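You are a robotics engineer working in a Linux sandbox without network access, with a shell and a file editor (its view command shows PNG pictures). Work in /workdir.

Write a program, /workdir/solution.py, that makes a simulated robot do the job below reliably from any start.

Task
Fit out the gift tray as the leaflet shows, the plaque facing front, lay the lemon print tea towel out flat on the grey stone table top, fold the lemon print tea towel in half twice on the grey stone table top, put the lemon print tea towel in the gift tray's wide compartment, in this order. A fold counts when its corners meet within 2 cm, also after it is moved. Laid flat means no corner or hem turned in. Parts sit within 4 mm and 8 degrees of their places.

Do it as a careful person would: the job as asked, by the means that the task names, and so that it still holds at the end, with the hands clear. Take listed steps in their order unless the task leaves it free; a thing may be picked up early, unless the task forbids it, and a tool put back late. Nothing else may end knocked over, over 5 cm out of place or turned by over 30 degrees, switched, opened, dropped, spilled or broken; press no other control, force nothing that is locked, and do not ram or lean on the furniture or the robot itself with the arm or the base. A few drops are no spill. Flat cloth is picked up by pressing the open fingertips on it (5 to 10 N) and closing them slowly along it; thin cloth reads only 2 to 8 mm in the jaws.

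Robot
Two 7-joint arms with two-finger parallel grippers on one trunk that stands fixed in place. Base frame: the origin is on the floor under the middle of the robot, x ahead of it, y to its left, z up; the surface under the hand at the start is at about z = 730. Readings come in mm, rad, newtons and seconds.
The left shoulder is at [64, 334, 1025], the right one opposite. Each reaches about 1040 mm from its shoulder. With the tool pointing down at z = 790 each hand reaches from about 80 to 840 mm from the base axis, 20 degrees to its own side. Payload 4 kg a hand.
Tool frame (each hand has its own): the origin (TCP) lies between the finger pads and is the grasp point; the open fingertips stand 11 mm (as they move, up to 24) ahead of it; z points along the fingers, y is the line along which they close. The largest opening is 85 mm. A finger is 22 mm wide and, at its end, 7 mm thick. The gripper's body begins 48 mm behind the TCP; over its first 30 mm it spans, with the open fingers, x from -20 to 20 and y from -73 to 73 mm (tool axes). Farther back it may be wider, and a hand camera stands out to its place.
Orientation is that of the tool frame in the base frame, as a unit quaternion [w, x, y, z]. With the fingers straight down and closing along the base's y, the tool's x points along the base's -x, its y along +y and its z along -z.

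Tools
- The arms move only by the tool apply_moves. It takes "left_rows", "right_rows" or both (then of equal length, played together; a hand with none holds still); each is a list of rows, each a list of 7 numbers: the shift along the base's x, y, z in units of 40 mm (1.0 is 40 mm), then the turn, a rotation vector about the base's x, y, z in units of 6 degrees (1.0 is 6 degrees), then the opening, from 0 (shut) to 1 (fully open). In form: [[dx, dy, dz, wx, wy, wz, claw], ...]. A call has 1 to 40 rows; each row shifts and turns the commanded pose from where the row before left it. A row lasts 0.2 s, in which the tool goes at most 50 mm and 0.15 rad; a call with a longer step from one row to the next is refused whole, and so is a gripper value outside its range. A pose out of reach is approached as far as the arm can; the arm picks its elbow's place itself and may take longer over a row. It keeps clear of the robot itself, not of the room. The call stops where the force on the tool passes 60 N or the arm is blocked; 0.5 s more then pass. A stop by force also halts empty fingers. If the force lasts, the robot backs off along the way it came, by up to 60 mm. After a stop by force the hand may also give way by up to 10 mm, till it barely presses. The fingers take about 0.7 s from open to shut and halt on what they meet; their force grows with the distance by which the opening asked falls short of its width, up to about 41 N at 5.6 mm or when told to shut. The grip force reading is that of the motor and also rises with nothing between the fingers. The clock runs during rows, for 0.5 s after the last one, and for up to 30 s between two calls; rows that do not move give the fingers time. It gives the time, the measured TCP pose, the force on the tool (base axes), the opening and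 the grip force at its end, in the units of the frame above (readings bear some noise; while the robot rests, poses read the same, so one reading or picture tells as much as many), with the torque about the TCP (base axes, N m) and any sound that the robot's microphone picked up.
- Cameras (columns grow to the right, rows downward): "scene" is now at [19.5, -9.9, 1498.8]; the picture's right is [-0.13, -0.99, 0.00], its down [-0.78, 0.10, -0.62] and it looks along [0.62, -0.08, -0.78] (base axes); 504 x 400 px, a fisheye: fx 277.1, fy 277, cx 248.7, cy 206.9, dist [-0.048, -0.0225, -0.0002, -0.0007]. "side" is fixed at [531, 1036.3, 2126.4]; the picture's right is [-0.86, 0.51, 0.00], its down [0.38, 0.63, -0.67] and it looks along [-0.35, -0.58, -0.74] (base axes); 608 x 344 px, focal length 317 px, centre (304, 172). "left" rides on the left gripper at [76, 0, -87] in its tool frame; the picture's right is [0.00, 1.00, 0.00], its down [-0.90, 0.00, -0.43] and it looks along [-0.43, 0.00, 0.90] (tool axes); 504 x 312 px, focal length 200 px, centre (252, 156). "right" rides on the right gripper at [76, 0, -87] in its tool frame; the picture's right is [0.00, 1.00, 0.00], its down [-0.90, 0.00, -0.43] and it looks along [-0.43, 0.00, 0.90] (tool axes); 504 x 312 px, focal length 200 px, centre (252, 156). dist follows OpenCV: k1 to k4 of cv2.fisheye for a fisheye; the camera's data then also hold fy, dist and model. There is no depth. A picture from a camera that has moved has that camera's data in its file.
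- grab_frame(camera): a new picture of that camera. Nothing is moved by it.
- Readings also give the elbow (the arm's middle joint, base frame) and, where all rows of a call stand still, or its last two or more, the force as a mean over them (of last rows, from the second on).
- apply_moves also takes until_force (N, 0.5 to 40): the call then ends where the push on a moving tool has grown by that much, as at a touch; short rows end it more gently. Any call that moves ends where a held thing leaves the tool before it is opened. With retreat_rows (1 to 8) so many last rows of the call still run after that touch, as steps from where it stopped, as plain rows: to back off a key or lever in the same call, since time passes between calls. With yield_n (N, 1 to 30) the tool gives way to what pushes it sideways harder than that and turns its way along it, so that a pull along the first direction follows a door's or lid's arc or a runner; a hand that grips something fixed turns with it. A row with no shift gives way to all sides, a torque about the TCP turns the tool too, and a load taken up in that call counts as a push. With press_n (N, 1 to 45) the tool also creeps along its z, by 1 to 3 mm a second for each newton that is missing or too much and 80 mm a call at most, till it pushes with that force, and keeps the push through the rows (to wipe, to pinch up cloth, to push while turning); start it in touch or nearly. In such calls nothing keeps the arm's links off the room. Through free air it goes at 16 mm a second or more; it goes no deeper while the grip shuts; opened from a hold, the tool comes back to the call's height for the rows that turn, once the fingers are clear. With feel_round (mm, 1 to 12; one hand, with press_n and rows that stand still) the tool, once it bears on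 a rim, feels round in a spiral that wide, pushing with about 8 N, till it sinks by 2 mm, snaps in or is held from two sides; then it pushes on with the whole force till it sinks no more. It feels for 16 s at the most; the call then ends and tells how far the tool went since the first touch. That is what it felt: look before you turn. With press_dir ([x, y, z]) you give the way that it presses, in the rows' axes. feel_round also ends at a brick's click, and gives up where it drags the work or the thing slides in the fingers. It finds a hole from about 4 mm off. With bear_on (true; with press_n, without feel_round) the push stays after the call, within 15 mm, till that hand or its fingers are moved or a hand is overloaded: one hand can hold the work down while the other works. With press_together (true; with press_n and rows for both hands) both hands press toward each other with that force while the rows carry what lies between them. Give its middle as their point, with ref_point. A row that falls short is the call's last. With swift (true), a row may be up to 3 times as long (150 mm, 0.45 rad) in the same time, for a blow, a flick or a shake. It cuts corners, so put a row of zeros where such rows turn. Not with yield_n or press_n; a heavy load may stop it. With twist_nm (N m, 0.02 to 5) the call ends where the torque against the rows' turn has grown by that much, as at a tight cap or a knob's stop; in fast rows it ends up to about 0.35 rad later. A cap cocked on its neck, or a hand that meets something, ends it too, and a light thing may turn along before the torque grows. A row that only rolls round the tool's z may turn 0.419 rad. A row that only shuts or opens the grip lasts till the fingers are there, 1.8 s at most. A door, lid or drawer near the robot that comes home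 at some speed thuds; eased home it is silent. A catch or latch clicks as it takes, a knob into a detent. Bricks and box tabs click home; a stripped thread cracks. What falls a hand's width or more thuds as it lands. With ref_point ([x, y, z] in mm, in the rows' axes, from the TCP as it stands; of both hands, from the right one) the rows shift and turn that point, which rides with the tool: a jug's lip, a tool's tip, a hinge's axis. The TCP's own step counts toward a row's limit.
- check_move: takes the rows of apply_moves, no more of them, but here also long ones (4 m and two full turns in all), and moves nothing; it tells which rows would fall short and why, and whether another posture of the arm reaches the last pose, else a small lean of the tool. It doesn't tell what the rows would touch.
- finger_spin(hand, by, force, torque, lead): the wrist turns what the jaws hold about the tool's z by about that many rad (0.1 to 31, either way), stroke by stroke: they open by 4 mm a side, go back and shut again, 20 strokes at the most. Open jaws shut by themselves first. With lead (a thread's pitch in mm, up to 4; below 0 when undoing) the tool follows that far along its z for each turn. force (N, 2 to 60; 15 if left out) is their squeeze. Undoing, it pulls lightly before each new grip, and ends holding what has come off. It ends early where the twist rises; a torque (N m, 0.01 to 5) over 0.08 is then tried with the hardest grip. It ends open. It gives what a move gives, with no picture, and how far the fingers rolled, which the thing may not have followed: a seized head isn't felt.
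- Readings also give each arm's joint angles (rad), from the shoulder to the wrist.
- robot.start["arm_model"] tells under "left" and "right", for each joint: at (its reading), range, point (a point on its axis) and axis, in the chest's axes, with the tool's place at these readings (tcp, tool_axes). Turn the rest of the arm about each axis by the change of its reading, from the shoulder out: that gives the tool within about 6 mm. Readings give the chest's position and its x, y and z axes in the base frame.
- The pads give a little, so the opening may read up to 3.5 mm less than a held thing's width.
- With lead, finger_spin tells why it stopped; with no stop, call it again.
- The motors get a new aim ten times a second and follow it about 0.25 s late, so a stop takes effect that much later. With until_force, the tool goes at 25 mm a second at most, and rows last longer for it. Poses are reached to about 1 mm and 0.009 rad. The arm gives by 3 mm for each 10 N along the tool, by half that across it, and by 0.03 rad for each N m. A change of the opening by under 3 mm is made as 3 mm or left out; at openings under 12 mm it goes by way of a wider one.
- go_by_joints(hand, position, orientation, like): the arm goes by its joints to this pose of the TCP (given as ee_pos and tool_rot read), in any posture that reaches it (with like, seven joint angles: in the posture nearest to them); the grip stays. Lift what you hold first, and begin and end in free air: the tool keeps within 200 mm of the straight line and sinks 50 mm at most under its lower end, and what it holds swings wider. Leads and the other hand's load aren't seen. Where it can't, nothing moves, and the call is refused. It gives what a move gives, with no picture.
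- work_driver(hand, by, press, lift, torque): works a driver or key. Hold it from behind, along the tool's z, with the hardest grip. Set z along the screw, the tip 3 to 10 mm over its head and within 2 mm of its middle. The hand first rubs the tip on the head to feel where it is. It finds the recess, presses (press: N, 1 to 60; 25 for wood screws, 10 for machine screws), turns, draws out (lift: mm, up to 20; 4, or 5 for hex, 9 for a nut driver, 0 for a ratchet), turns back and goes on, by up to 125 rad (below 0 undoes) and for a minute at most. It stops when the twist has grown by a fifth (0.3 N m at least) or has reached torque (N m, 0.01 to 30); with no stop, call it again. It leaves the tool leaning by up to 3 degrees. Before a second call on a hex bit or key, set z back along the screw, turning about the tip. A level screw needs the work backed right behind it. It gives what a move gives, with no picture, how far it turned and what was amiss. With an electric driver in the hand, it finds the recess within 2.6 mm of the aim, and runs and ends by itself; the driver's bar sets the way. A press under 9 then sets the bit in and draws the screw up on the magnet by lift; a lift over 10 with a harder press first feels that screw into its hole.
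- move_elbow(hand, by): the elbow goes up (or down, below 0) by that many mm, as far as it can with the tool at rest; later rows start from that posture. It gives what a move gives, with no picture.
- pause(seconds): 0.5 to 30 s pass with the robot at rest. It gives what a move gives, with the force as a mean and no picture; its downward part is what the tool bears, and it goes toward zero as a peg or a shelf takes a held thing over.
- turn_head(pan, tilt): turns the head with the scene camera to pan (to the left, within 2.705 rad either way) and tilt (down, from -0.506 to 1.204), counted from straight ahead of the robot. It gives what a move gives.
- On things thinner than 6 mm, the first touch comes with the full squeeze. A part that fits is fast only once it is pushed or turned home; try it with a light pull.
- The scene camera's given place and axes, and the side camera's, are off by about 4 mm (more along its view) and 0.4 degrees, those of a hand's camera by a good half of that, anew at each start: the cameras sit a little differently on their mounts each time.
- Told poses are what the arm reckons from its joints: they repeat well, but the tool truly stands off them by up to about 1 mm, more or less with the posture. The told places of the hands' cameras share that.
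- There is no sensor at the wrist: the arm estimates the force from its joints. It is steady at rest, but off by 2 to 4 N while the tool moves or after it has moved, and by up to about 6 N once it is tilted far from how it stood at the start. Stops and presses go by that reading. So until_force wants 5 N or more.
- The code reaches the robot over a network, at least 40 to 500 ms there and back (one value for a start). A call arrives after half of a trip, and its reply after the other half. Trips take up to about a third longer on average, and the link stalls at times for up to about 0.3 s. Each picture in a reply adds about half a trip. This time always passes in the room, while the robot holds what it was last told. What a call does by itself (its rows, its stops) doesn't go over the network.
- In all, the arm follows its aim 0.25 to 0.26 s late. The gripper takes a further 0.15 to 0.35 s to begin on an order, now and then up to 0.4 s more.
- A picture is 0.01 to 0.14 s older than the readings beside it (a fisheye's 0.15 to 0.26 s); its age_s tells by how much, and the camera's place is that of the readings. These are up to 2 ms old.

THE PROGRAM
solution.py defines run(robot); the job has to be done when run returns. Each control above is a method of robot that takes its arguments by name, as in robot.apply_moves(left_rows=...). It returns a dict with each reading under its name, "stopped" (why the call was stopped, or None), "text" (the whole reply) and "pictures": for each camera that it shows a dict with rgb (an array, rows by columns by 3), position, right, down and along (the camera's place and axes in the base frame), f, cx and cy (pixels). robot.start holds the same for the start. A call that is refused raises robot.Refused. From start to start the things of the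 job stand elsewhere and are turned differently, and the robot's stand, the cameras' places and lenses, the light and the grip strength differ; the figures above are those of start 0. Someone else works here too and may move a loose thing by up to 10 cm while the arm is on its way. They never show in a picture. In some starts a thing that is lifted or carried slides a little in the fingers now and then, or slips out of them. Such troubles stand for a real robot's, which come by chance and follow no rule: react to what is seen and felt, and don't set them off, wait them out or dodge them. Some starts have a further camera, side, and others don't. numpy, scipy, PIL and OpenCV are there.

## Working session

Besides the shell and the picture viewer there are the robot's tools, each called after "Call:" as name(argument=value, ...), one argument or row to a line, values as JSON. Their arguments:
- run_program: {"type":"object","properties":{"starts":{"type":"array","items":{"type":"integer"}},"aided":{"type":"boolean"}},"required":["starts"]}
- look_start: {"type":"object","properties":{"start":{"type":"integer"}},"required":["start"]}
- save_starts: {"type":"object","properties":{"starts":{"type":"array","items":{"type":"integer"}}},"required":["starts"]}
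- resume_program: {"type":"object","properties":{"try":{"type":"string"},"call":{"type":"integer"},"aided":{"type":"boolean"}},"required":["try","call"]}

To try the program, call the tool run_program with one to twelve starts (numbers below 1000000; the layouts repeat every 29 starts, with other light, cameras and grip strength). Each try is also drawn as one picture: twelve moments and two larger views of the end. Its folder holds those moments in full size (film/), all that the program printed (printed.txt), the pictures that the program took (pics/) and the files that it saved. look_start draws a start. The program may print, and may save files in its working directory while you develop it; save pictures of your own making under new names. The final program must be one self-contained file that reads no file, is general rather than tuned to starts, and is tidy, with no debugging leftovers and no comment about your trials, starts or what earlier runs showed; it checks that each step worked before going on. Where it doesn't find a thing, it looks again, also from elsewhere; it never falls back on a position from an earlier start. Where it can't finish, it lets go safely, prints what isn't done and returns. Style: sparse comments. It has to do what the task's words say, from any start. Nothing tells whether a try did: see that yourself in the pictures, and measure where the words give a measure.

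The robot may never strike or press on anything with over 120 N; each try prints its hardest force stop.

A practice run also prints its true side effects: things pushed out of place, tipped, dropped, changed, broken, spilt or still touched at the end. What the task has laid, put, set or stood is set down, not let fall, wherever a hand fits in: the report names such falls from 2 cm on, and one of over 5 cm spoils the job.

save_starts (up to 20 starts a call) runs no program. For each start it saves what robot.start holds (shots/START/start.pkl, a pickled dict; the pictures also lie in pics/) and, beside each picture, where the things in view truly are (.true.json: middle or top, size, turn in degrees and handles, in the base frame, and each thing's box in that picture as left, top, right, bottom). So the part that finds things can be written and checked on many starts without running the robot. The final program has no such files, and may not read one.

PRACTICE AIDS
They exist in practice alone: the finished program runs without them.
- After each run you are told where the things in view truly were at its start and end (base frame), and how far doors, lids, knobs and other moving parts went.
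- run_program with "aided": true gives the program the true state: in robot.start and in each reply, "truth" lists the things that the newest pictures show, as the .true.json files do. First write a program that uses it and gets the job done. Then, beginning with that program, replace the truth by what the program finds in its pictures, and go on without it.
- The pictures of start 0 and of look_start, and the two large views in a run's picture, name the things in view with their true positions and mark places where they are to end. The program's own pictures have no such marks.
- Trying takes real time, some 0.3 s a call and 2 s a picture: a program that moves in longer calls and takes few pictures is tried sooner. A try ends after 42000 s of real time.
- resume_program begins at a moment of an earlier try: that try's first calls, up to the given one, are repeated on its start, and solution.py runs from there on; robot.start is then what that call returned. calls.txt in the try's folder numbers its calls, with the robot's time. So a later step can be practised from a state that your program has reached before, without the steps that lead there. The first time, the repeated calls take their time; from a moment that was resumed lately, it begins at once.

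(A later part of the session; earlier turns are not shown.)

Call:
run_program(
  starts=[193,194,195,196,197,198,199,200,201,202,203,204],
  aided=true,
)

```text
start 193: the program ran to its end; ended at 1201 s after 481 calls; force stops 0; side effects: none; picture: runs/082_start193/film.png
truly, at the start (base frame, mm): wooden gift tray middle [503.0, -769.0, 748.0], turned -95.0 degrees; tray divider middle [405.0, -76.0, 761.0], turned -74.0 degrees; blue gift cup middle [370.0, -41.0, 764.0], turned 3.0 degrees; yellow gift cup middle [462.0, 2.0, 764.0], turned 25.0 degrees; green gift cup middle [306.0, 82.0, 749.0], turned -153.0 degrees; citrus candle middle [432.0, 54.0, 764.0], turned 99.0 degrees; gift plaque middle [497.0, 42.0, 768.0], turned -74.0 degrees; lemon print tea towel middle [387.0, -381.0, 753.0], its own corners [[470.0, -363.0, 731.0], [350.0, -267.0, 731.0], [325.0, -510.0, 731.0], [491.0, -410.0, 731.0]], 26% lying open; grey stone table top top [641.0, -360.0, 730.0], turned 96.0 degrees; gift tray's wide compartment top [507.0, -723.0, 736.0], turned -95.0 degrees; cup board middle [388.0, -19.0, 740.0], turned -74.0 degrees; gift tray leaflet middle [852.0, -700.0, 863.0], turned -86.0 degrees
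truly, at the end (base frame, mm): wooden gift tray middle [503.0, -769.0, 748.0], turned -95.0 degrees; tray divider middle [497.0, -824.0, 759.0], turned 85.0 degrees; blue gift cup middle [396.0, -861.0, 764.0], turned -33.0 degrees; yellow gift cup middle [454.0, -866.0, 764.0], turned -26.0 degrees; green gift cup middle [511.0, -871.0, 764.0], turned 12.0 degrees; citrus candle middle [568.0, -877.0, 765.0], turned -101.0 degrees; gift plaque middle [609.0, -880.0, 768.0], turned -94.0 degrees; lemon print tea towel middle [380.0, 40.0, 739.0], its own corners [[546.0, 149.0, 732.0], [259.0, -75.0, 731.0], [261.0, 145.0, 731.0], [554.0, -91.0, 737.0]], 51% lying open; grey stone table top top [641.0, -360.0, 730.0], turned 96.0 degrees; gift tray's wide compartment top [507.0, -723.0, 736.0], turned -95.0 degrees; folded blue t-shirt middle [537.0, 458.0, 781.0], turned -84.0 degrees; folded blue t-shirt middle [538.0, 453.0, 761.0], turned -82.0 degrees; folded blue t-shirt middle [536.0, 459.0, 740.0], turned -85.0 degrees; terracotta tile middle [343.0, 447.0, 734.0], turned -84.0 degrees

start 194: the program ran to its end; ended at 1372 s after 581 calls; force stops 0; side effects: none; picture: runs/082_start194/film.png
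truly, at the start (base frame, mm): wooden gift tray middle [378.0, -712.0, 748.0], turned -88.0 degrees; tray divider middle [456.0, -32.0, 761.0], turned -74.0 degrees; blue gift cup middle [388.0, 15.0, 764.0], turned -74.0 degrees; yellow gift cup middle [383.0, 84.0, 764.0], turned 66.0 degrees; green gift cup middle [317.0, -9.0, 764.0], turned 95.0 degrees; citrus candle middle [499.0, 118.0, 764.0], turned -174.0 degrees; gift plaque middle [548.0, 87.0, 768.0], turned -74.0 degrees; lemon print tea towel middle [346.0, -298.0, 746.0], its own corners [[427.0, -288.0, 731.0], [316.0, -179.0, 731.0], [286.0, -429.0, 731.0], [464.0, -319.0, 735.0]], 32% lying open; grey stone table top top [597.0, -312.0, 730.0], turned 88.0 degrees; cup board middle [439.0, 25.0, 740.0], turned -74.0 degrees; gift tray leaflet middle [846.0, -582.0, 863.0], turned -84.0 degrees
truly, at the end (base frame, mm): wooden gift tray middle [377.0, -711.0, 748.0], turned -87.0 degrees; tray divider middle [379.0, -767.0, 759.0], turned -87.0 degrees; blue gift cup middle [283.0, -817.0, 764.0], turned -43.0 degrees; yellow gift cup middle [341.0, -814.0, 764.0], turned 100.0 degrees; green gift cup middle [399.0, -811.0, 764.0], turned 71.0 degrees; citrus candle middle [457.0, -808.0, 765.0], turned -178.0 degrees; gift plaque middle [497.0, -808.0, 768.0], turned -88.0 degrees; lemon print tea towel middle [409.0, -40.0, 733.0], its own corners [[259.0, -208.0, 731.0], [270.0, 152.0, 731.0], [565.0, 172.0, 731.0], [562.0, -207.0, 731.0]], 84% lying open; grey stone table top top [597.0, -312.0, 730.0], turned 88.0 degrees; folded blue t-shirt middle [608.0, 512.0, 781.0], turned -92.0 degrees; folded blue t-shirt middle [609.0, 507.0, 761.0], turned -91.0 degrees; folded blue t-shirt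 middle [607.0, 513.0, 740.0], turned -93.0 degrees; terracotta tile middle [414.0, 528.0, 734.0], turned -92.0 degrees

start 195: the program ran to its end; ended at 348 s after 159 calls; force stops 0; side effects: none; picture: runs/082_start195/film.png
truly, at the start (base frame, mm): wooden gift tray middle [433.0, -463.0, 748.0], turned -12.0 degrees; tray divider middle [409.0, 219.0, 761.0], turned -95.0 degrees; blue gift cup middle [331.0, 294.0, 764.0], turned -149.0 degrees; yellow gift cup middle [421.0, 333.0, 764.0], turned -95.0 degrees; green gift cup middle [292.0, 419.0, 749.0], turned -179.0 degrees; citrus candle middle [457.0, 272.0, 764.0], turned -174.0 degrees; gift plaque middle [537.0, 296.0, 768.0], turned -95.0 degrees; lemon print tea towel middle [382.0, -77.0, 746.0], its own corners [[462.0, -63.0, 731.0], [337.0, 30.0, 731.0], [333.0, -209.0, 731.0], [502.0, -123.0, 731.0]], 32% lying open; grey stone table top top [610.0, -61.0, 730.0], turned 88.0 degrees; gift tray's wide compartment top [388.0, -454.0, 736.0], turned -12.0 degrees; cup board middle [413.0, 278.0, 740.0], turned -95.0 degrees; gift tray leaflet middle [810.0, -354.0, 863.0], turned -90.0 degrees
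truly, at the end (base frame, mm): wooden gift tray middle [433.0, -463.0, 748.0], turned -12.0 degrees; tray divider middle [487.0, -475.0, 759.0], turned -12.0 degrees; blue gift cup middle [337.0, 293.0, 764.0], turned -130.0 degrees; yellow gift cup middle [421.0, 333.0, 764.0], turned -95.0 degrees; green gift cup middle [292.0, 419.0, 749.0], turned -179.0 degrees; citrus candle middle [457.0, 272.0, 764.0], turned -174.0 degrees; gift plaque middle [671.0, -407.0, 732.0], turned -158.0 degrees; lemon print tea towel middle [382.0, -77.0, 746.0], its own corners [[462.0, -63.0, 731.0], [337.0, 30.0, 731.0], [333.0, -209.0, 731.0], [502.0, -123.0, 731.0]], 32% lying open; grey stone table top top [610.0, -61.0, 730.0], turned 88.0 degrees; gift tray's wide compartment top [388.0, -454.0, 736.0], turned -12.0 degrees; terracotta tile middle [428.0, 779.0, 734.0], turned -92.0 degrees; gift tray leaflet middle [810.0, -354.0, 863.0], turned -90.0 degrees; cup board middle [413.0, 278.0, 740.0], turned -95.0 degrees; folded blue t-shirt middle [622.0, 764.0, 781.0], turned -92.0 degrees

start 196: the program ran to its end; ended at 1090 s after 476 calls; force stops 0; side effects: none; picture: runs/082_start196/film.png
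truly, at the start (base frame, mm): wooden gift tray middle [379.0, -824.0, 748.0], turned -98.0 degrees; tray divider middle [404.0, -121.0, 761.0], turned -94.0 degrees; blue gift cup middle [356.0, -53.0, 764.0], turned -94.0 degrees; yellow gift cup middle [295.0, -66.0, 764.0], turned 179.0 degrees; green gift cup middle [375.0, 18.0, 764.0], turned 149.0 degrees; citrus candle middle [478.0, -40.0, 764.0], turned 104.0 degrees; gift plaque middle [531.0, -41.0, 768.0], turned -94.0 degrees; lemon print tea towel middle [369.0, -438.0, 748.0], its own corners [[456.0, -414.0, 731.0], [336.0, -317.0, 731.0], [320.0, -567.0, 731.0], [479.0, -455.0, 731.0]], 30% lying open; grey stone table top top [593.0, -425.0, 730.0], turned 85.0 degrees; gift tray's wide compartment top [385.0, -778.0, 736.0], turned -98.0 degrees; cup board middle [408.0, -61.0, 740.0], turned -94.0 degrees
truly, at the end (base frame, mm): wooden gift tray middle [382.0, -823.0, 748.0], turned -97.0 degrees; tray divider middle [376.0, -877.0, 759.0], turned -97.0 degrees; blue gift cup middle [272.0, -910.0, 764.0], turned -122.0 degrees; yellow gift cup middle [330.0, -918.0, 764.0], turned 150.0 degrees; green gift cup middle [387.0, -925.0, 764.0], turned -36.0 degrees; citrus candle middle [446.0, -932.0, 765.0], turned -96.0 degrees; lemon print tea towel middle [392.0, -776.0, 742.0], its own corners [[298.0, -695.0, 744.0], [294.0, -690.0, 742.0], [296.0, -685.0, 738.0], [293.0, -693.0, 737.0]], 25% lying open; grey stone table top top [593.0, -425.0, 730.0], turned 85.0 degrees; gift tray's wide compartment top [388.0, -777.0, 736.0], turned -97.0 degrees; terracotta tile middle [458.0, 423.0, 734.0], turned -95.0 degrees; folded blue t-shirt middle [654.0, 400.0, 781.0], turned -94.0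 degrees; folded blue t-shirt middle [651.0, 392.0, 761.0], turned -94.0 degrees; folded blue t-shirt middle [650.0, 398.0, 740.0], turned -96.0 degrees

start 197: the program ran to its end; ended at 291 s after 161 calls; force stops 0; side effects: none; picture: runs/082_start197/film.png
truly, at the start (base frame, mm): wooden gift tray middle [583.0, -475.0, 748.0], turned -81.0 degrees; tray divider middle [402.0, 209.0, 761.0], turned -90.0 degrees; blue gift cup middle [350.0, 274.0, 764.0], turned -90.0 degrees; yellow gift cup middle [434.0, 337.0, 764.0], turned 115.0 degrees; green gift cup middle [273.0, 337.0, 764.0], turned -67.0 degrees; citrus candle middle [290.0, 257.0, 764.0], turned 101.0 degrees; gift plaque middle [524.0, 297.0, 768.0], turned -90.0 degrees; lemon print tea towel middle [499.0, -72.0, 747.0], its own corners [[572.0, -42.0, 731.0], [434.0, 22.0, 731.0], [466.0, -215.0, 731.0], [638.0, -32.0, 731.0]], 34% lying open; grey stone table top top [640.0, -45.0, 730.0], turned 95.0 degrees; gift tray's wide compartment top [576.0, -429.0, 736.0], turned -81.0 degrees; cup board middle [402.0, 269.0, 740.0], turned -90.0 degrees
truly, at the end (base frame, mm): wooden gift tray middle [583.0, -475.0, 748.0], turned -81.0 degrees; tray divider middle [591.0, -529.0, 759.0], turned -81.0 degrees; blue gift cup middle [350.0, 274.0, 764.0], turned -90.0 degrees; yellow gift cup middle [434.0, 337.0, 764.0], turned 115.0 degrees; green gift cup middle [273.0, 337.0, 764.0], turned -67.0 degrees; citrus candle middle [290.0, 258.0, 764.0], turned 107.0 degrees; gift plaque middle [713.0, -557.0, 768.0], turned -81.0 degrees; lemon print tea towel middle [499.0, -72.0, 747.0], its own corners [[572.0, -42.0, 731.0], [434.0, 22.0, 731.0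], [466.0, -215.0, 731.0], [638.0, -32.0, 731.0]], 34% lying open; grey stone table top top [640.0, -45.0, 730.0], turned 95.0 degrees; gift tray's wide compartment top [576.0, -429.0, 736.0], turned -81.0 degrees; terracotta tile middle [355.0, 765.0, 734.0], turned -85.0 degrees; folded blue t-shirt middle [549.0, 774.0, 781.0], turned -84.0 degrees; folded blue t-shirt middle [550.0, 769.0, 761.0], turned -83.0 degrees; folded blue t-shirt middle [548.0, 775.0, 740.0], turned -86.0 degrees

start 198: the program ran to its end; ended at 570 s after 212 calls; force stops 0; side effects: none; picture: runs/082_start198/film.png
truly, at the start (base frame, mm): wooden gift tray middle [415.0, -796.0, 748.0], turned -90.0 degrees; tray divider middle [389.0, -108.0, 761.0], turned -86.0 degrees; blue gift cup middle [447.0, 84.0, 749.0], turned 145.0 degrees; yellow gift cup middle [363.0, 83.0, 749.0], turned -161.0 degrees; green gift cup middle [290.0, 22.0, 764.0], turned -33.0 degrees; citrus candle middle [248.0, -54.0, 764.0], turned 1.0 degrees; gift plaque middle [505.0, -12.0, 768.0], turned -86.0 degrees; lemon print tea towel middle [344.0, -372.0, 747.0], its own corners [[426.0, -361.0, 731.0], [324.0, -251.0, 731.0], [281.0, -489.0, 731.0], [473.0, -464.0, 731.0]], 31% lying open; grey stone table top top [619.0, -378.0, 730.0], turned 94.0 degrees; gift tray's wide compartment top [415.0, -750.0, 736.0], turned -90.0 degrees; cup board middle [385.0, -49.0, 740.0], turned -86.0 degrees
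truly, at the end (base frame, mm): wooden gift tray middle [416.0, -796.0, 748.0], turned -90.0 degrees; tray divider middle [417.0, -851.0, 759.0], turned -90.0 degrees; blue gift cup middle [447.0, 84.0, 749.0], turned 145.0 degrees; yellow gift cup middle [363.0, 83.0, 749.0], turned -161.0 degrees; green gift cup middle [290.0, 22.0, 764.0], turned -33.0 degrees; citrus candle middle [248.0, -54.0, 764.0], turned 1.0 degrees; gift plaque middle [462.0, -802.0, 738.0], turned 15.0 degrees; lemon print tea towel middle [345.0, -373.0, 747.0], its own corners [[426.0, -361.0, 731.0], [324.0, -251.0, 731.0], [281.0, -489.0, 731.0], [476.0, -461.0, 731.0]], 31% lying open; grey stone table top top [619.0, -378.0, 730.0], turned 94.0 degrees; gift tray's wide compartment top [416.0, -750.0, 736.0], turned -90.0 degrees; gift tray leaflet middle [815.0, -593.0, 863.0], turned -90.0 degrees; terracotta tile middle [352.0, 439.0, 734.0], turned -86.0 degrees; folded blue t-shirt middle [546.0, 444.0, 781.0], turned -86.0 degrees

start 199: the program ran to its end; ended at 310 s after 128 calls; force stops 0; side effects: none; picture: runs/082_start199/film.png
truly, at the start (base frame, mm): wooden gift tray middle [530.0, -739.0, 748.0], turned -81.0 degrees; tray divider middle [390.0, -92.0, 761.0], turned -76.0 degrees; blue gift cup middle [367.0, -37.0, 764.0], turned 100.0 degrees; yellow gift cup middle [355.0, 87.0, 749.0], turned 173.0 degrees; green gift cup middle [260.0, -42.0, 764.0], turned 141.0 degrees; citrus candle middle [431.0, -15.0, 764.0], turned -76.0 degrees; gift plaque middle [487.0, 23.0, 768.0], turned -76.0 degrees; lemon print tea towel middle [369.0, -321.0, 747.0], its own corners [[455.0, -302.0, 731.0], [334.0, -204.0, 731.0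], [301.0, -451.0, 731.0], [530.0, -398.0, 731.0]], 35% lying open; grey stone table top top [644.0, -335.0, 730.0], turned 97.0 degrees; gift tray's wide compartment top [523.0, -693.0, 736.0], turned -81.0 degrees; cup board middle [376.0, -34.0, 740.0], turned -76.0 degrees; gift tray leaflet middle [922.0, -578.0, 863.0], turned -84.0 degrees
truly, at the end (base frame, mm): wooden gift tray middle [530.0, -739.0, 748.0], turned -81.0 degrees; tray divider middle [409.0, -211.0, 740.0], turned 91.0 degrees; blue gift cup middle [367.0, -37.0, 764.0], turned 100.0 degrees; yellow gift cup middle [355.0, 87.0, 749.0], turned 173.0 degrees; green gift cup middle [260.0, -42.0, 764.0], turned 141.0 degrees; citrus candle middle [431.0, -15.0, 764.0], turned -76.0 degrees; gift plaque middle [487.0, 23.0, 768.0], turned -76.0 degrees; lemon print tea towel middle [366.0, -321.0, 744.0], its own corners [[455.0, -303.0, 731.0], [331.0, -208.0, 732.0], [302.0, -450.0, 731.0], [531.0, -399.0, 731.0]], 36% lying open; grey stone table top top [644.0, -335.0, 730.0], turned 97.0 degrees; gift tray's wide compartment top [523.0, -693.0, 736.0], turned -81.0 degrees; cup board middle [376.0, -34.0, 740.0], turned -76.0 degrees; terracotta tile middle [340.0, 470.0, 734.0], turned -83.0 degrees; folded blue t-shirt middle [534.0, 482.0, 781.0], turned -83.0 degrees; folded blue t-shirt middle [536.0, 478.0, 761.0], turned -82.0 degrees

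start 200: the program ran to its end; ended at 1244 s after 432 calls; force stops 0; side effects: none; picture: runs/082_start200/film.png
truly, at the start (base frame, mm): wooden gift tray middle [392.0, -834.0, 748.0], turned -88.0 degrees; tray divider middle [396.0, -130.0, 761.0], turned -77.0 degrees; blue gift cup middle [360.0, -77.0, 764.0], turned -97.0 degrees; yellow gift cup middle [323.0, -9.0, 764.0], turned 164.0 degrees; green gift cup middle [277.0, -109.0, 764.0], turned 107.0 degrees; citrus candle middle [435.0, -11.0, 764.0], turned 77.0 degrees; gift plaque middle [496.0, -17.0, 768.0], turned -77.0 degrees; lemon print tea towel middle [376.0, -494.0, 748.0], its own corners [[454.0, -462.0, 731.0], [320.0, -385.0, 731.0], [327.0, -635.0, 731.0], [471.0, -481.0, 736.0]], 30% lying open; grey stone table top top [579.0, -449.0, 730.0], turned 87.0 degrees; gift tray's wide compartment top [390.0, -788.0, 736.0], turned -88.0 degrees; cup board middle [383.0, -71.0, 740.0], turned -77.0 degrees
truly, at the end (base frame, mm): wooden gift tray middle [395.0, -834.0, 748.0], turned -88.0 degrees; tray divider middle [397.0, -890.0, 759.0], turned -88.0 degrees; blue gift cup middle [301.0, -939.0, 764.0], turned -125.0 degrees; yellow gift cup middle [359.0, -937.0, 764.0], turned -149.0 degrees; green gift cup middle [417.0, -935.0, 764.0], turned -86.0 degrees; citrus candle middle [474.0, -932.0, 765.0], turned 49.0 degrees; gift plaque middle [514.0, -931.0, 768.0], turned -88.0 degrees; lemon print tea towel middle [357.0, -114.0, 738.0], its own corners [[386.0, -360.0, 731.0], [377.0, 53.0, 771.0], [330.0, -7.0, 731.0], [378.0, -94.0, 733.0]], 36% lying open; grey stone table top top [579.0, -449.0, 730.0], turned 87.0 degrees; gift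 tray's wide compartment top [393.0, -788.0, 736.0], turned -88.0 degrees; folded blue t-shirt middle [604.0, 375.0, 781.0], turned -93.0 degrees; folded blue t-shirt middle [604.0, 370.0, 761.0], turned -91.0 degrees; folded blue t-shirt middle [603.0, 376.0, 740.0], turned -94.0 degrees; terracotta tile middle [410.0, 393.0, 734.0], turned -93.0 degrees

start 201: the program ran to its end; ended at 1326 s after 529 calls; force stops 0; side effects: none; picture: runs/082_start201/film.png
truly, at the start (base frame, mm): wooden gift tray middle [491.0, -524.0, 748.0], turned -90.0 degrees; tray divider middle [404.0, 177.0, 761.0], turned -94.0 degrees; blue gift cup middle [345.0, 239.0, 764.0], turned -166.0 degrees; yellow gift cup middle [385.0, 365.0, 749.0], turned -2.0 degrees; green gift cup middle [273.0, 248.0, 764.0], turned 43.0 degrees; citrus candle middle [475.0, 238.0, 764.0], turned 23.0 degrees; gift plaque middle [532.0, 255.0, 768.0], turned -94.0 degrees; lemon print tea towel middle [437.0, -141.0, 748.0], its own corners [[517.0, -114.0, 731.0], [392.0, -20.0, 731.0], [409.0, -274.0, 731.0], [544.0, -132.0, 742.0]], 30% lying open; grey stone table top top [630.0, -94.0, 730.0], turned 92.0 degrees; gift tray's wide compartment top [491.0, -478.0, 736.0], turned -90.0 degrees; cup board middle [408.0, 237.0, 740.0], turned -94.0 degrees; gift tray leaflet middle [868.0, -356.0, 863.0], turned -101.0 degrees
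truly, at the end (base frame, mm): wooden gift tray middle [491.0, -524.0, 748.0], turned -90.0 degrees; tray divider middle [491.0, -579.0, 759.0], turned -90.0 degrees; blue gift cup middle [393.0, -626.0, 764.0], turned -136.0 degrees; yellow gift cup middle [451.0, -626.0, 764.0], turned -164.0 degrees; green gift cup middle [509.0, -626.0, 764.0], turned 89.0 degrees; citrus candle middle [567.0, -626.0, 765.0], turned -21.0 degrees; gift plaque middle [607.0, -626.0, 768.0], turned -90.0 degrees; lemon print tea towel middle [424.0, 86.0, 733.0], its own corners [[320.0, -64.0, 731.0], [321.0, -69.0, 733.0], [322.0, 198.0, 731.0], [317.0, 171.0, 731.0]], 45% lying open; grey stone table top top [630.0, -94.0, 730.0], turned 92.0 degrees; gift tray's wide compartment top [491.0, -478.0, 736.0], turned -90.0 degrees

start 202: the program ran to its end; ended at 1293 s after 526 calls; force stops 0; side effects: none; picture: runs/082_start202/film.png
truly, at the start (base frame, mm): wooden gift tray middle [455.0, -429.0, 748.0], turned -105.0 degrees; tray divider middle [406.0, 243.0, 761.0], turned -92.0 degrees; blue gift cup middle [356.0, 310.0, 764.0], turned -92.0 degrees; yellow gift cup middle [466.0, 381.0, 764.0], turned 21.0 degrees; green gift cup middle [344.0, 431.0, 749.0], turned -172.0 degrees; citrus candle middle [479.0, 282.0, 764.0], turned -4.0 degrees; gift plaque middle [531.0, 328.0, 768.0], turned -92.0 degrees; lemon print tea towel middle [381.0, 36.0, 749.0], its own corners [[472.0, 42.0, 731.0], [353.0, 150.0, 731.0], [330.0, -84.0, 731.0], [491.0, 27.0, 742.0]], 30% lying open; grey stone table top top [608.0, -48.0, 730.0], turned 88.0 degrees; gift tray's wide compartment top [467.0, -385.0, 736.0], turned -105.0 degrees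; cup board middle [408.0, 303.0, 740.0], turned -92.0 degrees
truly, at the end (base frame, mm): wooden gift tray middle [456.0, -429.0, 748.0], turned -105.0 degrees; tray divider middle [442.0, -482.0, 759.0], turned -105.0 degrees; blue gift cup middle [336.0, -502.0, 764.0], turned -66.0 degrees; yellow gift cup middle [392.0, -517.0, 764.0], turned 92.0 degrees; green gift cup middle [448.0, -531.0, 764.0], turned -35.0 degrees; citrus candle middle [505.0, -546.0, 765.0], turned 147.0 degrees; gift plaque middle [543.0, -556.0, 768.0], turned -104.0 degrees; lemon print tea towel middle [449.0, 92.0, 747.0], its own corners [[416.0, -92.0, 731.0], [417.0, 186.0, 739.0], [413.0, 160.0, 731.0], [522.0, -102.0, 731.0]], 29% lying open; grey stone table top top [608.0, -48.0, 730.0], turned 88.0 degrees; gift tray's wide compartment top [468.0, -384.0, 736.0], turned -105.0 degrees

start 203: the program ran to its end; ended at 1235 s after 470 calls; force stops 0; side effects: none; picture: runs/082_start203/film.png
truly, at the start (base frame, mm): wooden gift tray middle [465.0, -780.0, 748.0], turned 173.0 degrees; tray divider middle [443.0, -98.0, 761.0], turned -68.0 degrees; blue gift cup middle [286.0, -14.0, 764.0], turned 73.0 degrees; yellow gift cup middle [380.0, 7.0, 764.0], turned 30.0 degrees; green gift cup middle [416.0, 103.0, 749.0], turned -119.0 degrees; citrus candle middle [472.0, 3.0, 764.0], turned 39.0 degrees; gift plaque middle [522.0, 30.0, 768.0], turned -68.0 degrees; lemon print tea towel middle [443.0, -405.0, 748.0], its own corners [[508.0, -369.0, 731.0], [385.0, -299.0, 731.0], [418.0, -552.0, 731.0], [574.0, -447.0, 731.0]], 32% lying open; grey stone table top top [634.0, -362.0, 730.0], turned 91.0 degrees; gift tray's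 wide compartment top [511.0, -786.0, 736.0], turned 173.0 degrees; cup board middle [420.0, -42.0, 740.0], turned -68.0 degrees
truly, at the end (base frame, mm): wooden gift tray middle [465.0, -780.0, 748.0], turned 173.0 degrees; tray divider middle [411.0, -772.0, 759.0], turned 173.0 degrees; blue gift cup middle [378.0, -670.0, 764.0], turned -55.0 degrees; yellow gift cup middle [370.0, -728.0, 764.0], turned -114.0 degrees; green gift cup middle [363.0, -785.0, 764.0], turned -126.0 degrees; citrus candle middle [355.0, -844.0, 765.0], turned -73.0 degrees; gift plaque middle [351.0, -883.0, 768.0], turned 173.0 degrees; lemon print tea towel middle [454.0, 6.0, 733.0], its own corners [[331.0, -233.0, 731.0], [280.0, 192.0, 731.0], [585.0, 191.0, 732.0], [617.0, -164.0, 731.0]], 88% lying open; grey stone table top top [634.0, -362.0, 730.0], turned 91.0 degrees; gift tray's wide compartment top [511.0, -786.0, 736.0], turned 173.0 degrees; folded blue t-shirt middle [608.0, 462.0, 781.0], turned -89.0 degrees; folded blue t-shirt middle [609.0, 457.0, 761.0], turned -88.0 degrees; folded blue t-shirt middle [607.0, 463.0, 740.0], turned -90.0 degrees; terracotta tile middle [414.0, 469.0, 734.0], turned -89.0 degrees

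start 204: the program ran to its end; ended at 1268 s after 558 calls; force stops 0; side effects: none; picture: runs/082_start204/film.png
truly, at the start (base frame, mm): wooden gift tray middle [509.0, -490.0, 748.0], turned 166.0 degrees; tray divider middle [460.0, 176.0, 761.0], turned -71.0 degrees; blue gift cup middle [479.0, 233.0, 764.0], turned 126.0 degrees; yellow gift cup middle [493.0, 328.0, 764.0], turned -86.0 degrees; green gift cup middle [313.0, 215.0, 764.0], turned -147.0 degrees; citrus candle middle [374.0, 284.0, 764.0], turned -24.0 degrees; gift plaque middle [546.0, 300.0, 768.0], turned -71.0 degrees; lemon print tea towel middle [486.0, -84.0, 749.0], its own corners [[571.0, -56.0, 731.0], [427.0, 23.0, 731.0], [437.0, -220.0, 731.0], [622.0, -195.0, 732.0]], 34% lying open; grey stone table top top [637.0, -68.0, 730.0], turned 93.0 degrees; gift tray's wide compartment top [554.0, -501.0, 736.0], turned 166.0 degrees; cup board middle [440.0, 233.0, 740.0], turned -71.0 degrees; gift tray leaflet middle [826.0, -336.0, 863.0], turned -80.0 degrees
truly, at the end (base frame, mm): wooden gift tray middle [510.0, -490.0, 748.0], turned 166.0 degrees; tray divider middle [456.0, -478.0, 759.0], turned 166.0 degrees; blue gift cup middle [435.0, -371.0, 764.0], turned -10.0 degrees; yellow gift cup middle [421.0, -427.0, 764.0], turned 111.0 degrees; green gift cup middle [408.0, -484.0, 764.0], turned 64.0 degrees; citrus candle middle [393.0, -541.0, 765.0], turned 38.0 degrees; gift plaque middle [385.0, -579.0, 768.0], turned 166.0 degrees; lemon print tea towel middle [429.0, 10.0, 740.0], its own corners [[455.0, -33.0, 742.0], [554.0, -49.0, 731.0], [389.0, -160.0, 733.0], [413.0, 247.0, 736.0]], 37% lying open; grey stone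 table top top [637.0, -68.0, 730.0], turned 93.0 degrees; gift tray's wide compartment top [555.0, -501.0, 736.0], turned 166.0 degrees
```

```bash
cd /workdir && for s in 195 197 198 199; do echo == $s; cut -c1-200 runs/082_start$s/out.txt | tail -n 25; done
```

```text
== 195
divider r cost 0.0 0 w6 seat c26
    see [0.3, 0.5, 0.0]
    down True -0.1 []
    seated True [1.3, -0.5, -0.0] 0
plaque r cost 0.6 -30 w4 seat c53
    see [0.9, 0.9, 0.0]
  ! 63 ['stopped in row 19 (right hand): the held thing left the tool; the commanded pose is now the measured one']
    TROUBLE ing slips out of the fingers c63 [362.0, -272.0, 152.0] 0.0
    peer 0.33 [24.8, 674.2, -222.2] tilt90/16
    peer 0.44 [-26.2, -196.3, 438.8] tilt90/89
    peer 0.32 [88.9, -100.1, -411.4] tilt90/73
    peer 0.42 [428.2, -159.0, 10.5] tilt90/5
    peer 0.54 [177.8, -327.9, 285.3] tilt90/87
    peer 0.41 [-0.0, -249.1, 328.3] tilt90/90
    peer 0.48 [151.5, -81.3, 388.5] tilt90/116
    peer 0.37 [219.1, -373.3, 44.3] tilt90/105
    peer 0.37 [-0.0, 212.1, 361.3] tilt90/90
    peer 0.44 [430.5, -46.8, -28.0] tilt90/0
TOWEL
TRAY FAILED the plaque is not to be seen c=159
== 197
divider r cost 0.0 0 w6 seat c34
    see [-1.2, 1.0, 0.0]
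    down True -0.1 []
    seated True [0.6, -0.5, 0.0] 0
plaque r cost 2.4 -30 w4 bench0 c58
    see [-0.3, -0.6, 0.0]
plaque r cost 0.0 -10 w4 seat c79
    see [0.9, -0.2, 0.0]
    down True -0.1 []
    seated True [1.3, -0.4, 0.0] 0
candle r cost 0.0 0 w39 seat c110
    see [0.5, 0.4, 1.0]
  ! 116 ['stopped in row 2 (right hand): the held thing left the tool; the commanded pose is now the measured one']
    TROUBLE ing slips out of the fingers c116 [78.0, 340.0, 73.0] 28.3
    peer 0.65 [-0.5, 2.5, 1.0]
    peer 0.44 [-182.9, 820.6, -1.4] tilt0/107
    peer 0.70 [-195.7, 811.0, 8.7] tilt0/90
TOWEL
TRAY FAILED the candle is not to be seen c=161
== 198
plaque r cost 0.2 -20 w4 seat c47
    see [-0.5, -0.4, 0.0]
  ! 53 ['right hand out of reach, approached as far as the arm can: row 21 (row 21: joint 6, 7 at its end (1 is at the shoulder); short by ']
UNWIND right 1.2 55 [0.3, 1.4, -1.9, 1.2, -1.7, -2.0, 3.1] [0.1, 0.2, 0.0, 1.5, -0.0, 1.4, -0.0]
  ! 75 ['stopped in row 26 (right hand): the held thing left the tool; the commanded pose is now the measured one']
    TROUBLE ing slips out of the fingers c75 [276.0, -519.0, 120.0] 0.0
    peer 0.19 [-51.6, 902.6, 60.1] tilt14/8
    peer 0.35 [-371.1, -306.6, -275.6] tilt14/147
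    peer 0.48 [-344.7, -273.2, 299.0] tilt14/42
    peer 0.36 [351.6, -414.2, 147.9] tilt14/121
    peer 0.39 [347.4, -442.0, 7.8] tilt14/22
    peer 0.83 [1.1, -0.2, 0.0] tilt14/13
plaque r cost 2.4 -10 w4 bench0 c130
    see [0.5, -0.9, 0.2] tilt14/13
plaque r cost 0.2 -20 w4 seat c147
    see [0.6, 0.2, 0.0]
  ! 158 ['stopped in row 4 (right hand): the held thing left the tool; the commanded pose is now the measured one']
    TROUBLE ing slips out of the fingers c158 [172.0, -383.0, 150.0] 0.0
    peer 0.31 [344.8, -121.5, -86.4] tilt90/19
    peer 0.44 [6.0, 238.2, 335.5] tilt90/90
    peer 0.39 [535.8, -41.9, 101.6] tilt90/20
    peer 0.31 [-167.9, -178.2, -353.9] tilt90/96
    peer 0.47 [-72.5, -18.2, 484.9] tilt90/90
TOWEL
TRAY FAILED the plaque is not to be seen c=212
== 199
divider r cost 0.0 0 w6 seat c25
    see [0.3, 0.6, 0.0]
  ! 36 ['stopped in row 9 (right hand): the held thing left the tool; the commanded pose is now the measured one']
    TROUBLE ing slips out of the fingers c36 [197.0, 20.0, 149.0] 0.0
    peer 0.96 [-0.9, 1.1, -0.8] tilt108/114
    TROUBLE divider cannot be reached c46 [170.0, 67.0, 89.0] 85.0
    peer 0.96 [-1.0, 0.2, -1.0] tilt108/113
    TROUBLE divider cannot be reached c56 [170.0, 66.0, 89.0] 85.0
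    peer 0.96 [-0.5, -1.1, -0.3] tilt108/114
    TROUBLE divider cannot be reached c66 [169.0, 66.0, 89.0] 85.0
    peer 0.96 [-0.9, -0.6, -0.9] tilt108/113
    TROUBLE divider cannot be reached c76 [170.0, 66.0, 88.0] 85.0
    peer 0.96 [-0.7, -0.0, -0.7] tilt108/113
    TROUBLE divider cannot be reached c86 [170.0, 67.0, 88.0] 85.0
    peer 0.96 [-0.6, -0.2, -0.9] tilt108/113
    TROUBLE divider cannot be reached c96 [169.0, 66.0, 88.0] 85.0
    peer 0.96 [-1.4, 1.0, -1.0] tilt108/114
    TROUBLE divider cannot be reached c106 [170.0, 66.0, 88.0] 85.0
    peer 0.96 [-1.0, -1.3, -0.9] tilt108/114
    TROUBLE divider cannot be reached c116 [170.0, 66.0, 87.0] 85.0
    peer 0.96 [-0.6, -0.0, -0.7] tilt108/113
    TROUBLE divider cannot be reached c126 [170.0, 66.0, 87.0] 85.0
TOWEL
TRAY FAILED the divider is not in its place c=128
```

```bash
cd /workdir && cat tw.sh; ./tw.sh 082 193 194 196 200 | cut -c1-150
```

```text
# tw.sh RUN [starts]: towel part of the logs, compact
r=$1; shift
for d in $( [ $# -gt 0 ] && for s in $@; do echo runs/${r}_start$s; done || ls -d runs/${r}_start* ); do echo -n "== ${d##*start} "; sed -n "/^${FROM:-TOWEL}/,\$p" $d/out.txt | sed '/^S[0-9]/s/\[\[.*\]\]//; s/ c=.* r=[0-9]*//; s/ 8[45]\.[0-9] 8[45]\.[0-9]//; s/^\(S[0-9]*\)r a=/\1 /; s/\(hem=[0-9.]*\|n=[0-3]\) [01]\.[0-9]*$/\1/; s/ hem=1.00//; s/ cost [-0-9.]*//; s/ left / /; s/ swing [-0-9]*//; s/\/[0-9]*//g; s/, /,/g; s/lay flap /f/; s/ span / /; s/ yaw / /; s/\.0\([],]\)/\1/g; s/put_down \(Trouble\|Slipped\): \(the\|a\)/PD/' | cut -c1-150 | grep -v '^  !\|^TOWEL\|stretched\|^   pinch\|^   carried\|^  File\|^    [a-z~^ ]' | tr '\n' '|' | sed 's/  */ /g'; echo; done
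== 193  slid board seen [1.9,-5.4,0] 443 -10 F 3 |S1 0.28 n=1 0.26| f0 202 90|S2 0.47 n=2 0.47| f0 269 90|S3 0.77 n=2 0.77| f56 386 -180|S4 0.77 n=4 [
== 194  slid board seen [-4.4,-4.4,0.2] 399 -18 F 5 |S1 0.34 n=0 0.32| f0 189 -90|S2 0.61 n=1 0.59| f0 321 -90|S3 0.83 n=2 0.82| f55 401 -180|S4 0.77 
== 196  slid board seen [2.7,1.5,0.4] 442 -1 F 5 |S1 0.32 n=0 0.3| f69 216 -90|S2 0.53 n=2 0.51| f0 230 -90| PD the towel slips out of the fingers|S3 
== 200  slid board seen [0.1,1.3,0.1] 438 -16 F 4 |S1 0.32 n=0 0.3| f56 209 90|UNWIND right 1.6 216 [-1.6,-0.6,-2.2,2,-0.6,0.8,-0.3] [-0,0.2,0,1.5,-0,
```

```bash
cd /workdir && ./tw.sh 082 193 194 196 200 201 202 203 204; for s in 193 194 196 200 201 202 203 204; do grep -o "r=[0-9]*" runs/082_start$s/out.txt | sed -n '1p;$p' | tr '\n' ' '; done
```

```text
== 193  slid board seen [1.9,-5.4,0] 443 -10 F 3 |S1 0.28 n=1 0.26| f0 202 90|S2 0.47 n=2 0.47| f0 269 90|S3 0.77 n=2 0.77| f56 386 -180|S4 0.77 n=4 [447,231,434,250] [1,3,4,5] 0.77| smooth 78 214|S5 0.98 n=4 [277,443,300,450] [2,3,2,0] 0.96| smooth 33 282|S6 1.01 n=4 [304,443,305,445] [3,2,3,3] 1.0| curl3 5.4 true [4,2,1] c=295|UNWIND right 1.6 296 [2.1,-0.3,2.5,1.5,0.2,1.4,-0.2] [0.1,0.2,0,1.5,-0,1.4,0]| curl0 2.7 true [2,0,1] c=311| curl2 2.9 true [0,1,1] c=315| curl1 2.8 true [0,3,7] c=319|S7 1.01 n=4 [307,444,305,446] [3,1,3,1] 1.0| shear -9|S8 0.51 n=2 0.51|FOLD1 [228,319,223,319] 0.98 [0,7] [0,-1] gap [9,11] c=340| traced c=352 [[-115,150,1],[-118,152,6],[-120,-157,30],[-138,-149,17]] [[45,-133,7],[-101,-133,8]] 3.2 2.9|S9l a=0.48 n=1 0.51 85.1 2.9| unroll c=363 [[-105,184,2],[-106,177,13],[-134,123,38],[-154,119,31]] [[45,87,13],[-116,124,11]] 7.7 2.9| unroll c=366 [[-106,184,4],[-109,179,9],[-134,123,38],[-154,118,31]] [[52,136,53],[-116,124,11]] 38.4 2.9|S10 0.28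 n=1 0.27|FOLD2 [234,147,259,149] 0.90 [8,1] gap 52 c=376|X stow the corners of the fold do not meet|S11 0.27 n=1 0.27| f0 194 -90|S12 0.27 n=1 0.28| f0 218 90|S13 0.25 n=0 0.24| loosen|S14 0.37 n=2 0.36| f0 354 0|S15 0.45 n=3 0.45| f0 408 0|S16 0.59 n=3 0.59| f0 263 90|S17 0.50 n=2 0.51|FAILED Late()|
== 194  slid board seen [-4.4,-4.4,0.2] 399 -18 F 5 |S1 0.34 n=0 0.32| f0 189 -90|S2 0.61 n=1 0.59| f0 321 -90|S3 0.83 n=2 0.82| f55 401 -180|S4 0.77 n=4 [235,450,236,441] [4,1,4,5] 0.77| smooth 75 218|S5 0.99 n=4 [303,450,268,450] [2,2,4,1] 0.97| smooth 43 273|S6 1.02 n=4 [308,447,307,450] [2,2,3,2] 1.0| curl1 2.1 true [0,1,1] c=306| curl2 6.1 true [2,-1,1] c=312| curl0 0.9 true [-1,-3,1] c=315| curl3 2.8 true [2,0,1] c=319|S7 1.02 n=4 [307,447,304,451] [3,1,4,2] 1.0| shear 5|S8 0.53 n=2 0.52|FOLD1 [230,319,230,318] 0.99 [1,4] [1,1] gap [8,12] c=343| traced c=355 [[-114,155,3],[-110,151,1],[-138,-152,14],[-116,-153,26]] [[46,-132,8],[-101,-133,8]] 3.6 2.8|S9l a=0.50 n=1 0.49 85.3 2.8|S10 0.50 n=2 0.49|FOLD1 [212,304,234,316] 0.95 [21,1] [0,1] gap [5,20] c=364|X f2 the corners of the fold do not meet|S11 0.50 n=2 0.49| f55 283 -90|S12 0.91 n=4 [312,406,305,380] [2,2,3,9] 0.9| smooth 62 386|S13 1.01 n=4 [307,437,311,440] [2,2,4,6] 0.99| curl2 4.9 true [1,-2,1] c=402| curl1 14.7 true [30,0,1] c=405| crimp -> [28,3,1]| curl1 27.9 true [39,4,1] c=416| crimp -> [34,8,1]| curl1 30.1 true [45,7,1] c=429| crimp -> [25,9,1]| curl1 29.8 true [44,6,1] c=441| curl3 1.2 true [1,1,1] c=450| curl0 -1.0 true [-2,3,1] c=453|S14 1.02 n=3 0.99| f54 415 0|S15 0.76 n=2 0.76| f55 421 0|S16 0.58 n=3 0.58| f60 422 -180|S17 0.77 n=4 [229,450,215,457] [5,2,3,5] 0.76| smooth 95 217|S18 0.98 n=3 0.96| f55 419 0|S19 0.76 n=4 [206,456,214,451] [4,0,6,6] 0.74| smooth 106 217|S20 0.96 n=3 0.94| f60 264 -90|S21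 0.86 n=2 0.84|FAILED Late()|
== 196  slid board seen [2.7,1.5,0.4] 442 -1 F 5 |S1 0.32 n=0 0.3| f69 216 -90|S2 0.53 n=2 0.51| f0 230 -90| PD the towel slips out of the fingers|S3 0.41 n=0 0.4| f0 322 -90|S4 0.68 n=1 0.68| f0 356 0|S5 0.85 n=2 0.84| f56 416 -180|S6 0.77 n=4 [231,442,231,450] [4,4,3,6] 0.76| smooth 77 220|S7 0.99 n=4 [288,449,281,442] [2,4,4,3] 0.96| smooth 28 300|S8 1.01 n=4 [307,446,306,437] [2,4,4,5] 0.99| curl3 4.4 true [2,-6,1] c=320| curl0 3.9 true [2,-3,1] c=327| curl2 2.4 true [2,-2,1] c=330| curl1 2.8 true [1,1,1] c=333|S9 1.01 n=4 [309,446,304,437] [2,3,3,5] 0.99| shear -3|S10 0.52 n=2 0.52|FOLD1 [230,320,226,322] 0.99 [1,10] [0,0] gap [10,11] c=357| traced c=369 [[-117,-162,29],[-120,-159,28],[-119,150,2],[-114,141,1]] [[46,-134,8],[-101,-137,9]] 4.0 3.6|S11l a=0.51 n=1 0.5 85.3 3.6| unroll c=380 [[-103,110,42],[-109,112,40],[-111,155,2],[-108,148,1]] [[90,90,9],[-90,111,11]] 2.3 3.1| unroll c=383 [[-103,111,42],[-109,112,40],[-110,156,2],[-108,148,1]] [[93,139,52],[-91,111,11]] 38.0 3.1|S12 0.26 n=1 0.27|FOLD2 [230,158,224,162] 0.98 [7,11] gap 13 c=394| slid tray seen [0.3,-0.1,0.3] 413 8 F 6 |S13 0.26 n=1 0.27|FOLD2 [229,159,224,163] 0.97 [7,11] gap 11 c=419| traced c=433 14 [[-106,66,24],[-109,70,25],[-108,73,26],[-110,67,14]] [[-79,55,10],[84,63,6]] 4.8 4.8| has_all True 4.8 c=435|TRAY 1.00 [227,137,205,166] [10,1] gap 13 [[-117,-99,14],[-123,-102,12],[-128,-101,7],[-119,-103,7]] 45 c=447|STOWED| slid tray seen [0.9,-0.5,0.1] 408 -7 F 3 | slid board seen [3.3,2.7,0] 442 1 F 4 |DONE|END gap 12 [[-117,-99,14],[-121,-104,12],[-126,-102,8],[-118,-104,7]]|
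== 200  slid board seen [0.1,1.3,0.1] 438 -16 F 4 |S1 0.32 n=0 0.3| f56 209 90|UNWIND right 1.6 216 [-1.6,-0.6,-2.2,2,-0.6,0.8,-0.3] [-0,0.2,0,1.5,-0,1.4,0]|S2 0.50 n=1 0.5| f0 260 90|S3 0.53 n=1 0.53| f66 261 90|S4 0.41 n=2 0.41| loosen|S5 0.35 n=1 0.35| f0 353 0|S6 0.36 n=1 0.37| f0 370 0|S7 0.53 n=2 0.52| f63 361 -180|S8 0.52 n=2 0.51| f0 306 90| PD a thing slips out of the fingers|S9 0.47 n=2 0.46| loosen|S10 0.42 n=1 0.42| f0 391 0|S11 0.44 n=1 0.43| f0 427 0|S12 0.61 n=0 0.6| f0 443 0|S13 0.60 n=1 0.6| f73 398 -180|S14 0.59 n=1 0.58| loosen|S15 0.36 n=0 0.36|FAILED Late()|
== 201  slid board seen [0.9,8.7,-0.4] 424 6 F 3 |S1 0.33 n=0 0.3| f0 232 90|S2 0.48 n=1 0.47| f0 271 90|S3 0.40 n=1 0.4| f0 274 -90|S4 0.67 n=2 0.65| f0 411 0|S5 0.87 n=2 0.85| f56 416 180|S6 0.77 n=4 [232,456,236,444] [5,3,4,5] 0.76| smooth 77 215|S7 0.99 n=4 [292,454,286,445] [2,2,3,4] 0.97| smooth 24 298|S8 1.02 n=4 [310,451,308,443] [3,3,4,1] 0.99| curl2 4.9 true [2,0,6] c=359| curl1 2.8 true [2,1,1] c=362| curl3 1.3 true [1,0,1] c=365| curl0 3.3 true [0,2,5] c=369|S9 1.02 n=4 [308,453,305,444] [3,3,4,1] 0.99| shear 8|S10 0.51 n=1 0.49|FOLD1 [213,318,221,324] 0.96 [99,7] [0,0] gap [11,27] c=391|X f2 the corners of the fold do not meet|S11 0.51 n=1 0.49| f56 289 -90|S12 0.86 n=4 [282,391,310,377] [6,-4,2,2] hem=0.98 0.84| smooth 67 363|S13 1.00 n=4 [299,435,312,448] [2,-1,2,1] hem=0.99 0.98| smooth 14 417|S14 1.01 n=4 [300,453,312,443] [2,3,4,1] 1.0| curl2 3.1 true [2,2,4] c=436| curl1 2.9 true [3,3,1] c=439| curl0 4.1 true [1,4,4] c=446| curl3 2.3 true [2,1,1] c=449|S15 1.01 n=4 [300,452,308,445] [3,3,5,1] 1.0| shear 10|S16 0.52 n=2 0.5|FOLD1 [223,317,228,324] 0.97 [-7,7] [0,0] gap [8,37] c=475| traced c=487 [[-116,149,3],[-116,142,1],[-102,-162,32],[-113,-159,31]] [[46,-134,8],[-95,-135,11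]] 3.2 2.9|S17l a=0.51 n=1 0.5 84.8 2.9| unroll c=498 [[-110,145,3],[-111,140,1],[-97,104,48],[-107,106,43]] [[86,92,10],[-90,106,12]] 3.2 2.4| unroll c=501 [[-117,143,3],[-115,137,1],[-97,104,48],[-107,106,43]] [[85,140,52],[-90,106,12]] 38.1 2.4|S18 0.26 n=1 0.26|FOLD2 [234,144,230,167] 0.95 [4,4] gap 10 c=509|X stow the corners of the fold do not meet|S19 0.26 n=1 0.26| f0 199 90|S20 0.46 n=1 0.45|FAILED Late()|
== 202  slid board seen [-5.6,2.9,0.8] 431 0 F 5 | slid board seen [-6.5,3.6,0.9] 216 -1 F 4 |S1 0.31 n=0 0.3| f0 195 -90|S2 0.62 n=1 0.62| f0 307 -90|S3 0.73 n=2 0.72| f0 380 -180|S4 0.83 n=1 0.82| f55 382 -180|S5 0.67 n=2 0.66| f0 375 0|S6 0.73 n=1 0.72| loosen|S7 0.35 n=0 0.34| f0 232 -90|S8 0.64 n=1 0.63| f55 266 -90| PD the arms do not get through with the towel: out of reach|UNWIND 1.6 414 [3.1,-1.1,1.6,1.2,1.1,1.7,1.4] [0,0.2,0,1.5,-0,1.4,0]|S9 0.68 n=2 0.68| f56 276 -90| PD the arms do not get through with the towel: out of reach|UNWIND 0 449 [-2.1,-1.2,-0.9,1.9,-1,2.1,-3.1] [0,0.2,-0,1.5,-0,1.4,0]|S10 0.89 n=2 0.88| f55 275 90| PD the arms do not get through with the towel: out of reach|UNWIND 1.6 481 [-2.2,-1,-1.9,1.5,-1,1.4,-2.7] [0,0.2,0,1.5,0,1.4,-0]|S11 0.22 n=0 0.22| f0 275 -90|S12 0.36 n=0 0.36| loosen|S13 0.31 n=0 0.29|FAILED Late()|
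== 203  slid board seen [4,-6.3,0.1] 442 -21 F 3 |S1 0.33 n=0 0.32| f0 220 90|S2 0.50 n=2 0.5| f0 287 90|S3 0.48 n=0 0.48| f0 243 -90|S4 0.48 n=2 0.47| loosen|S5 0.64 n=2 0.64| f55 258 -90|S6 0.85 n=4 [308,376,309,377] [4,7,3,1] 0.85| smooth 70 360|S7 1.01 n=4 [310,444,309,445] [3,5,2,1] 0.98| curl0 1.6 true [-2,-1,1] c=308| curl3 0.3 true [-4,-3,1] c=312| curl1 3.7 true [3,3,1] c=315| curl2 2.4 true [0,0,1] c=319|S8 1.01 n=4 [309,446,310,445] [5,6,1,0] 0.98| shear -6|S9 0.49 n=2 0.49|FOLD1 [192,316,231,323] 0.94 [-1,11] [0,-1] gap [7,7] c=339|X f2 the corners of the fold do not meet|S10 0.49 n=2 0.49| f54 287 -90|S11 0.42 n=2 0.42| f56 208 90|S12 0.44 n=2 0.44| loosen|S13 0.32 n=1 0.32| f0 227 90|S14 0.94 n=2 0.91| f55 280 -90|S15 0.88 n=3 0.87| f54 356 -180|S16 0.76 n=3 0.75| f56 212 90|S17 0.90 n=3 0.88|FAILED Late()|
== 204  slid board seen [-2,3.9,0.2] 406 -17 F 4 |S1 0.35 n=0 0.34| f0 213 90|S2 0.67 n=2 0.65| f56 347 -180|S3 0.77 n=4 [234,444,237,440] [5,3,4,4] 0.75| smooth 74 218|S4 0.97 n=4 [283,446,276,443] [2,3,3,1] 0.95| smooth 36 297|S5 0.99 n=4 [295,438,301,445] [2,3,3,2] 0.98| curl2 5.7 true [9,2,1] c=346| curl1 3.0 true [1,0,1] c=349| curl3 4.6 true [5,0,1] c=352| curl0 3.5 true [4,-4,1] c=357|S6 0.99 n=4 [292,438,300,448] [1,3,3,4] 0.98| shear -3|S7 0.53 n=2 0.52|FOLD1 [229,319,229,320] 0.98 [0,8] [0,0] gap [13,14] c=380| traced c=393 [[-112,155,2],[-110,145,1],[-124,-127,5],[-122,-128,8]] [[44,-129,8],[-103,-130,8]] 3.6 2.5|S8l a=0.46 n=1 0.48 85.0 2.5| unroll c=404 [[-100,169,2],[-99,160,1],[-111,115,7],[-109,115,17]] [[88,98,5],[-90,115,13]] 1.4 2.5| unroll c=407 [[-96,169,2],[-97,161,1],[-111,115,6],[-110,116,16]] [[89,143,52],[-91,115,12]] 37.4 2.5|S9 0.28 n=0 0.27|FOLD2 [233,165,224,176] 0.95 [50,1] gap 44 c=417|X stow the corners of the fold do not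 meet|S10 0.28 n=0 0.27| f0 209 -90|S11 0.29 n=1 0.28| f0 182 90|S12 0.25 n=0 0.25| loosen|S13 0.36 n=0 0.35| f0 333 0|S14 0.58 n=1 0.56| f0 390 0|S15 0.64 n=2 0.62| f84 385 -180|S16 0.48 n=3 0.47| f0 307 90|S17 0.48 n=1 0.48| loosen|S18 0.38 n=0 0.37|FAILED Late()|
r=962 r=5345 r=949 r=5349 r=886 r=4699 r=1107 r=5533 r=1191 r=5564 r=1363 r=5353 r=1029 r=5449 r=1191 r=5410 
```

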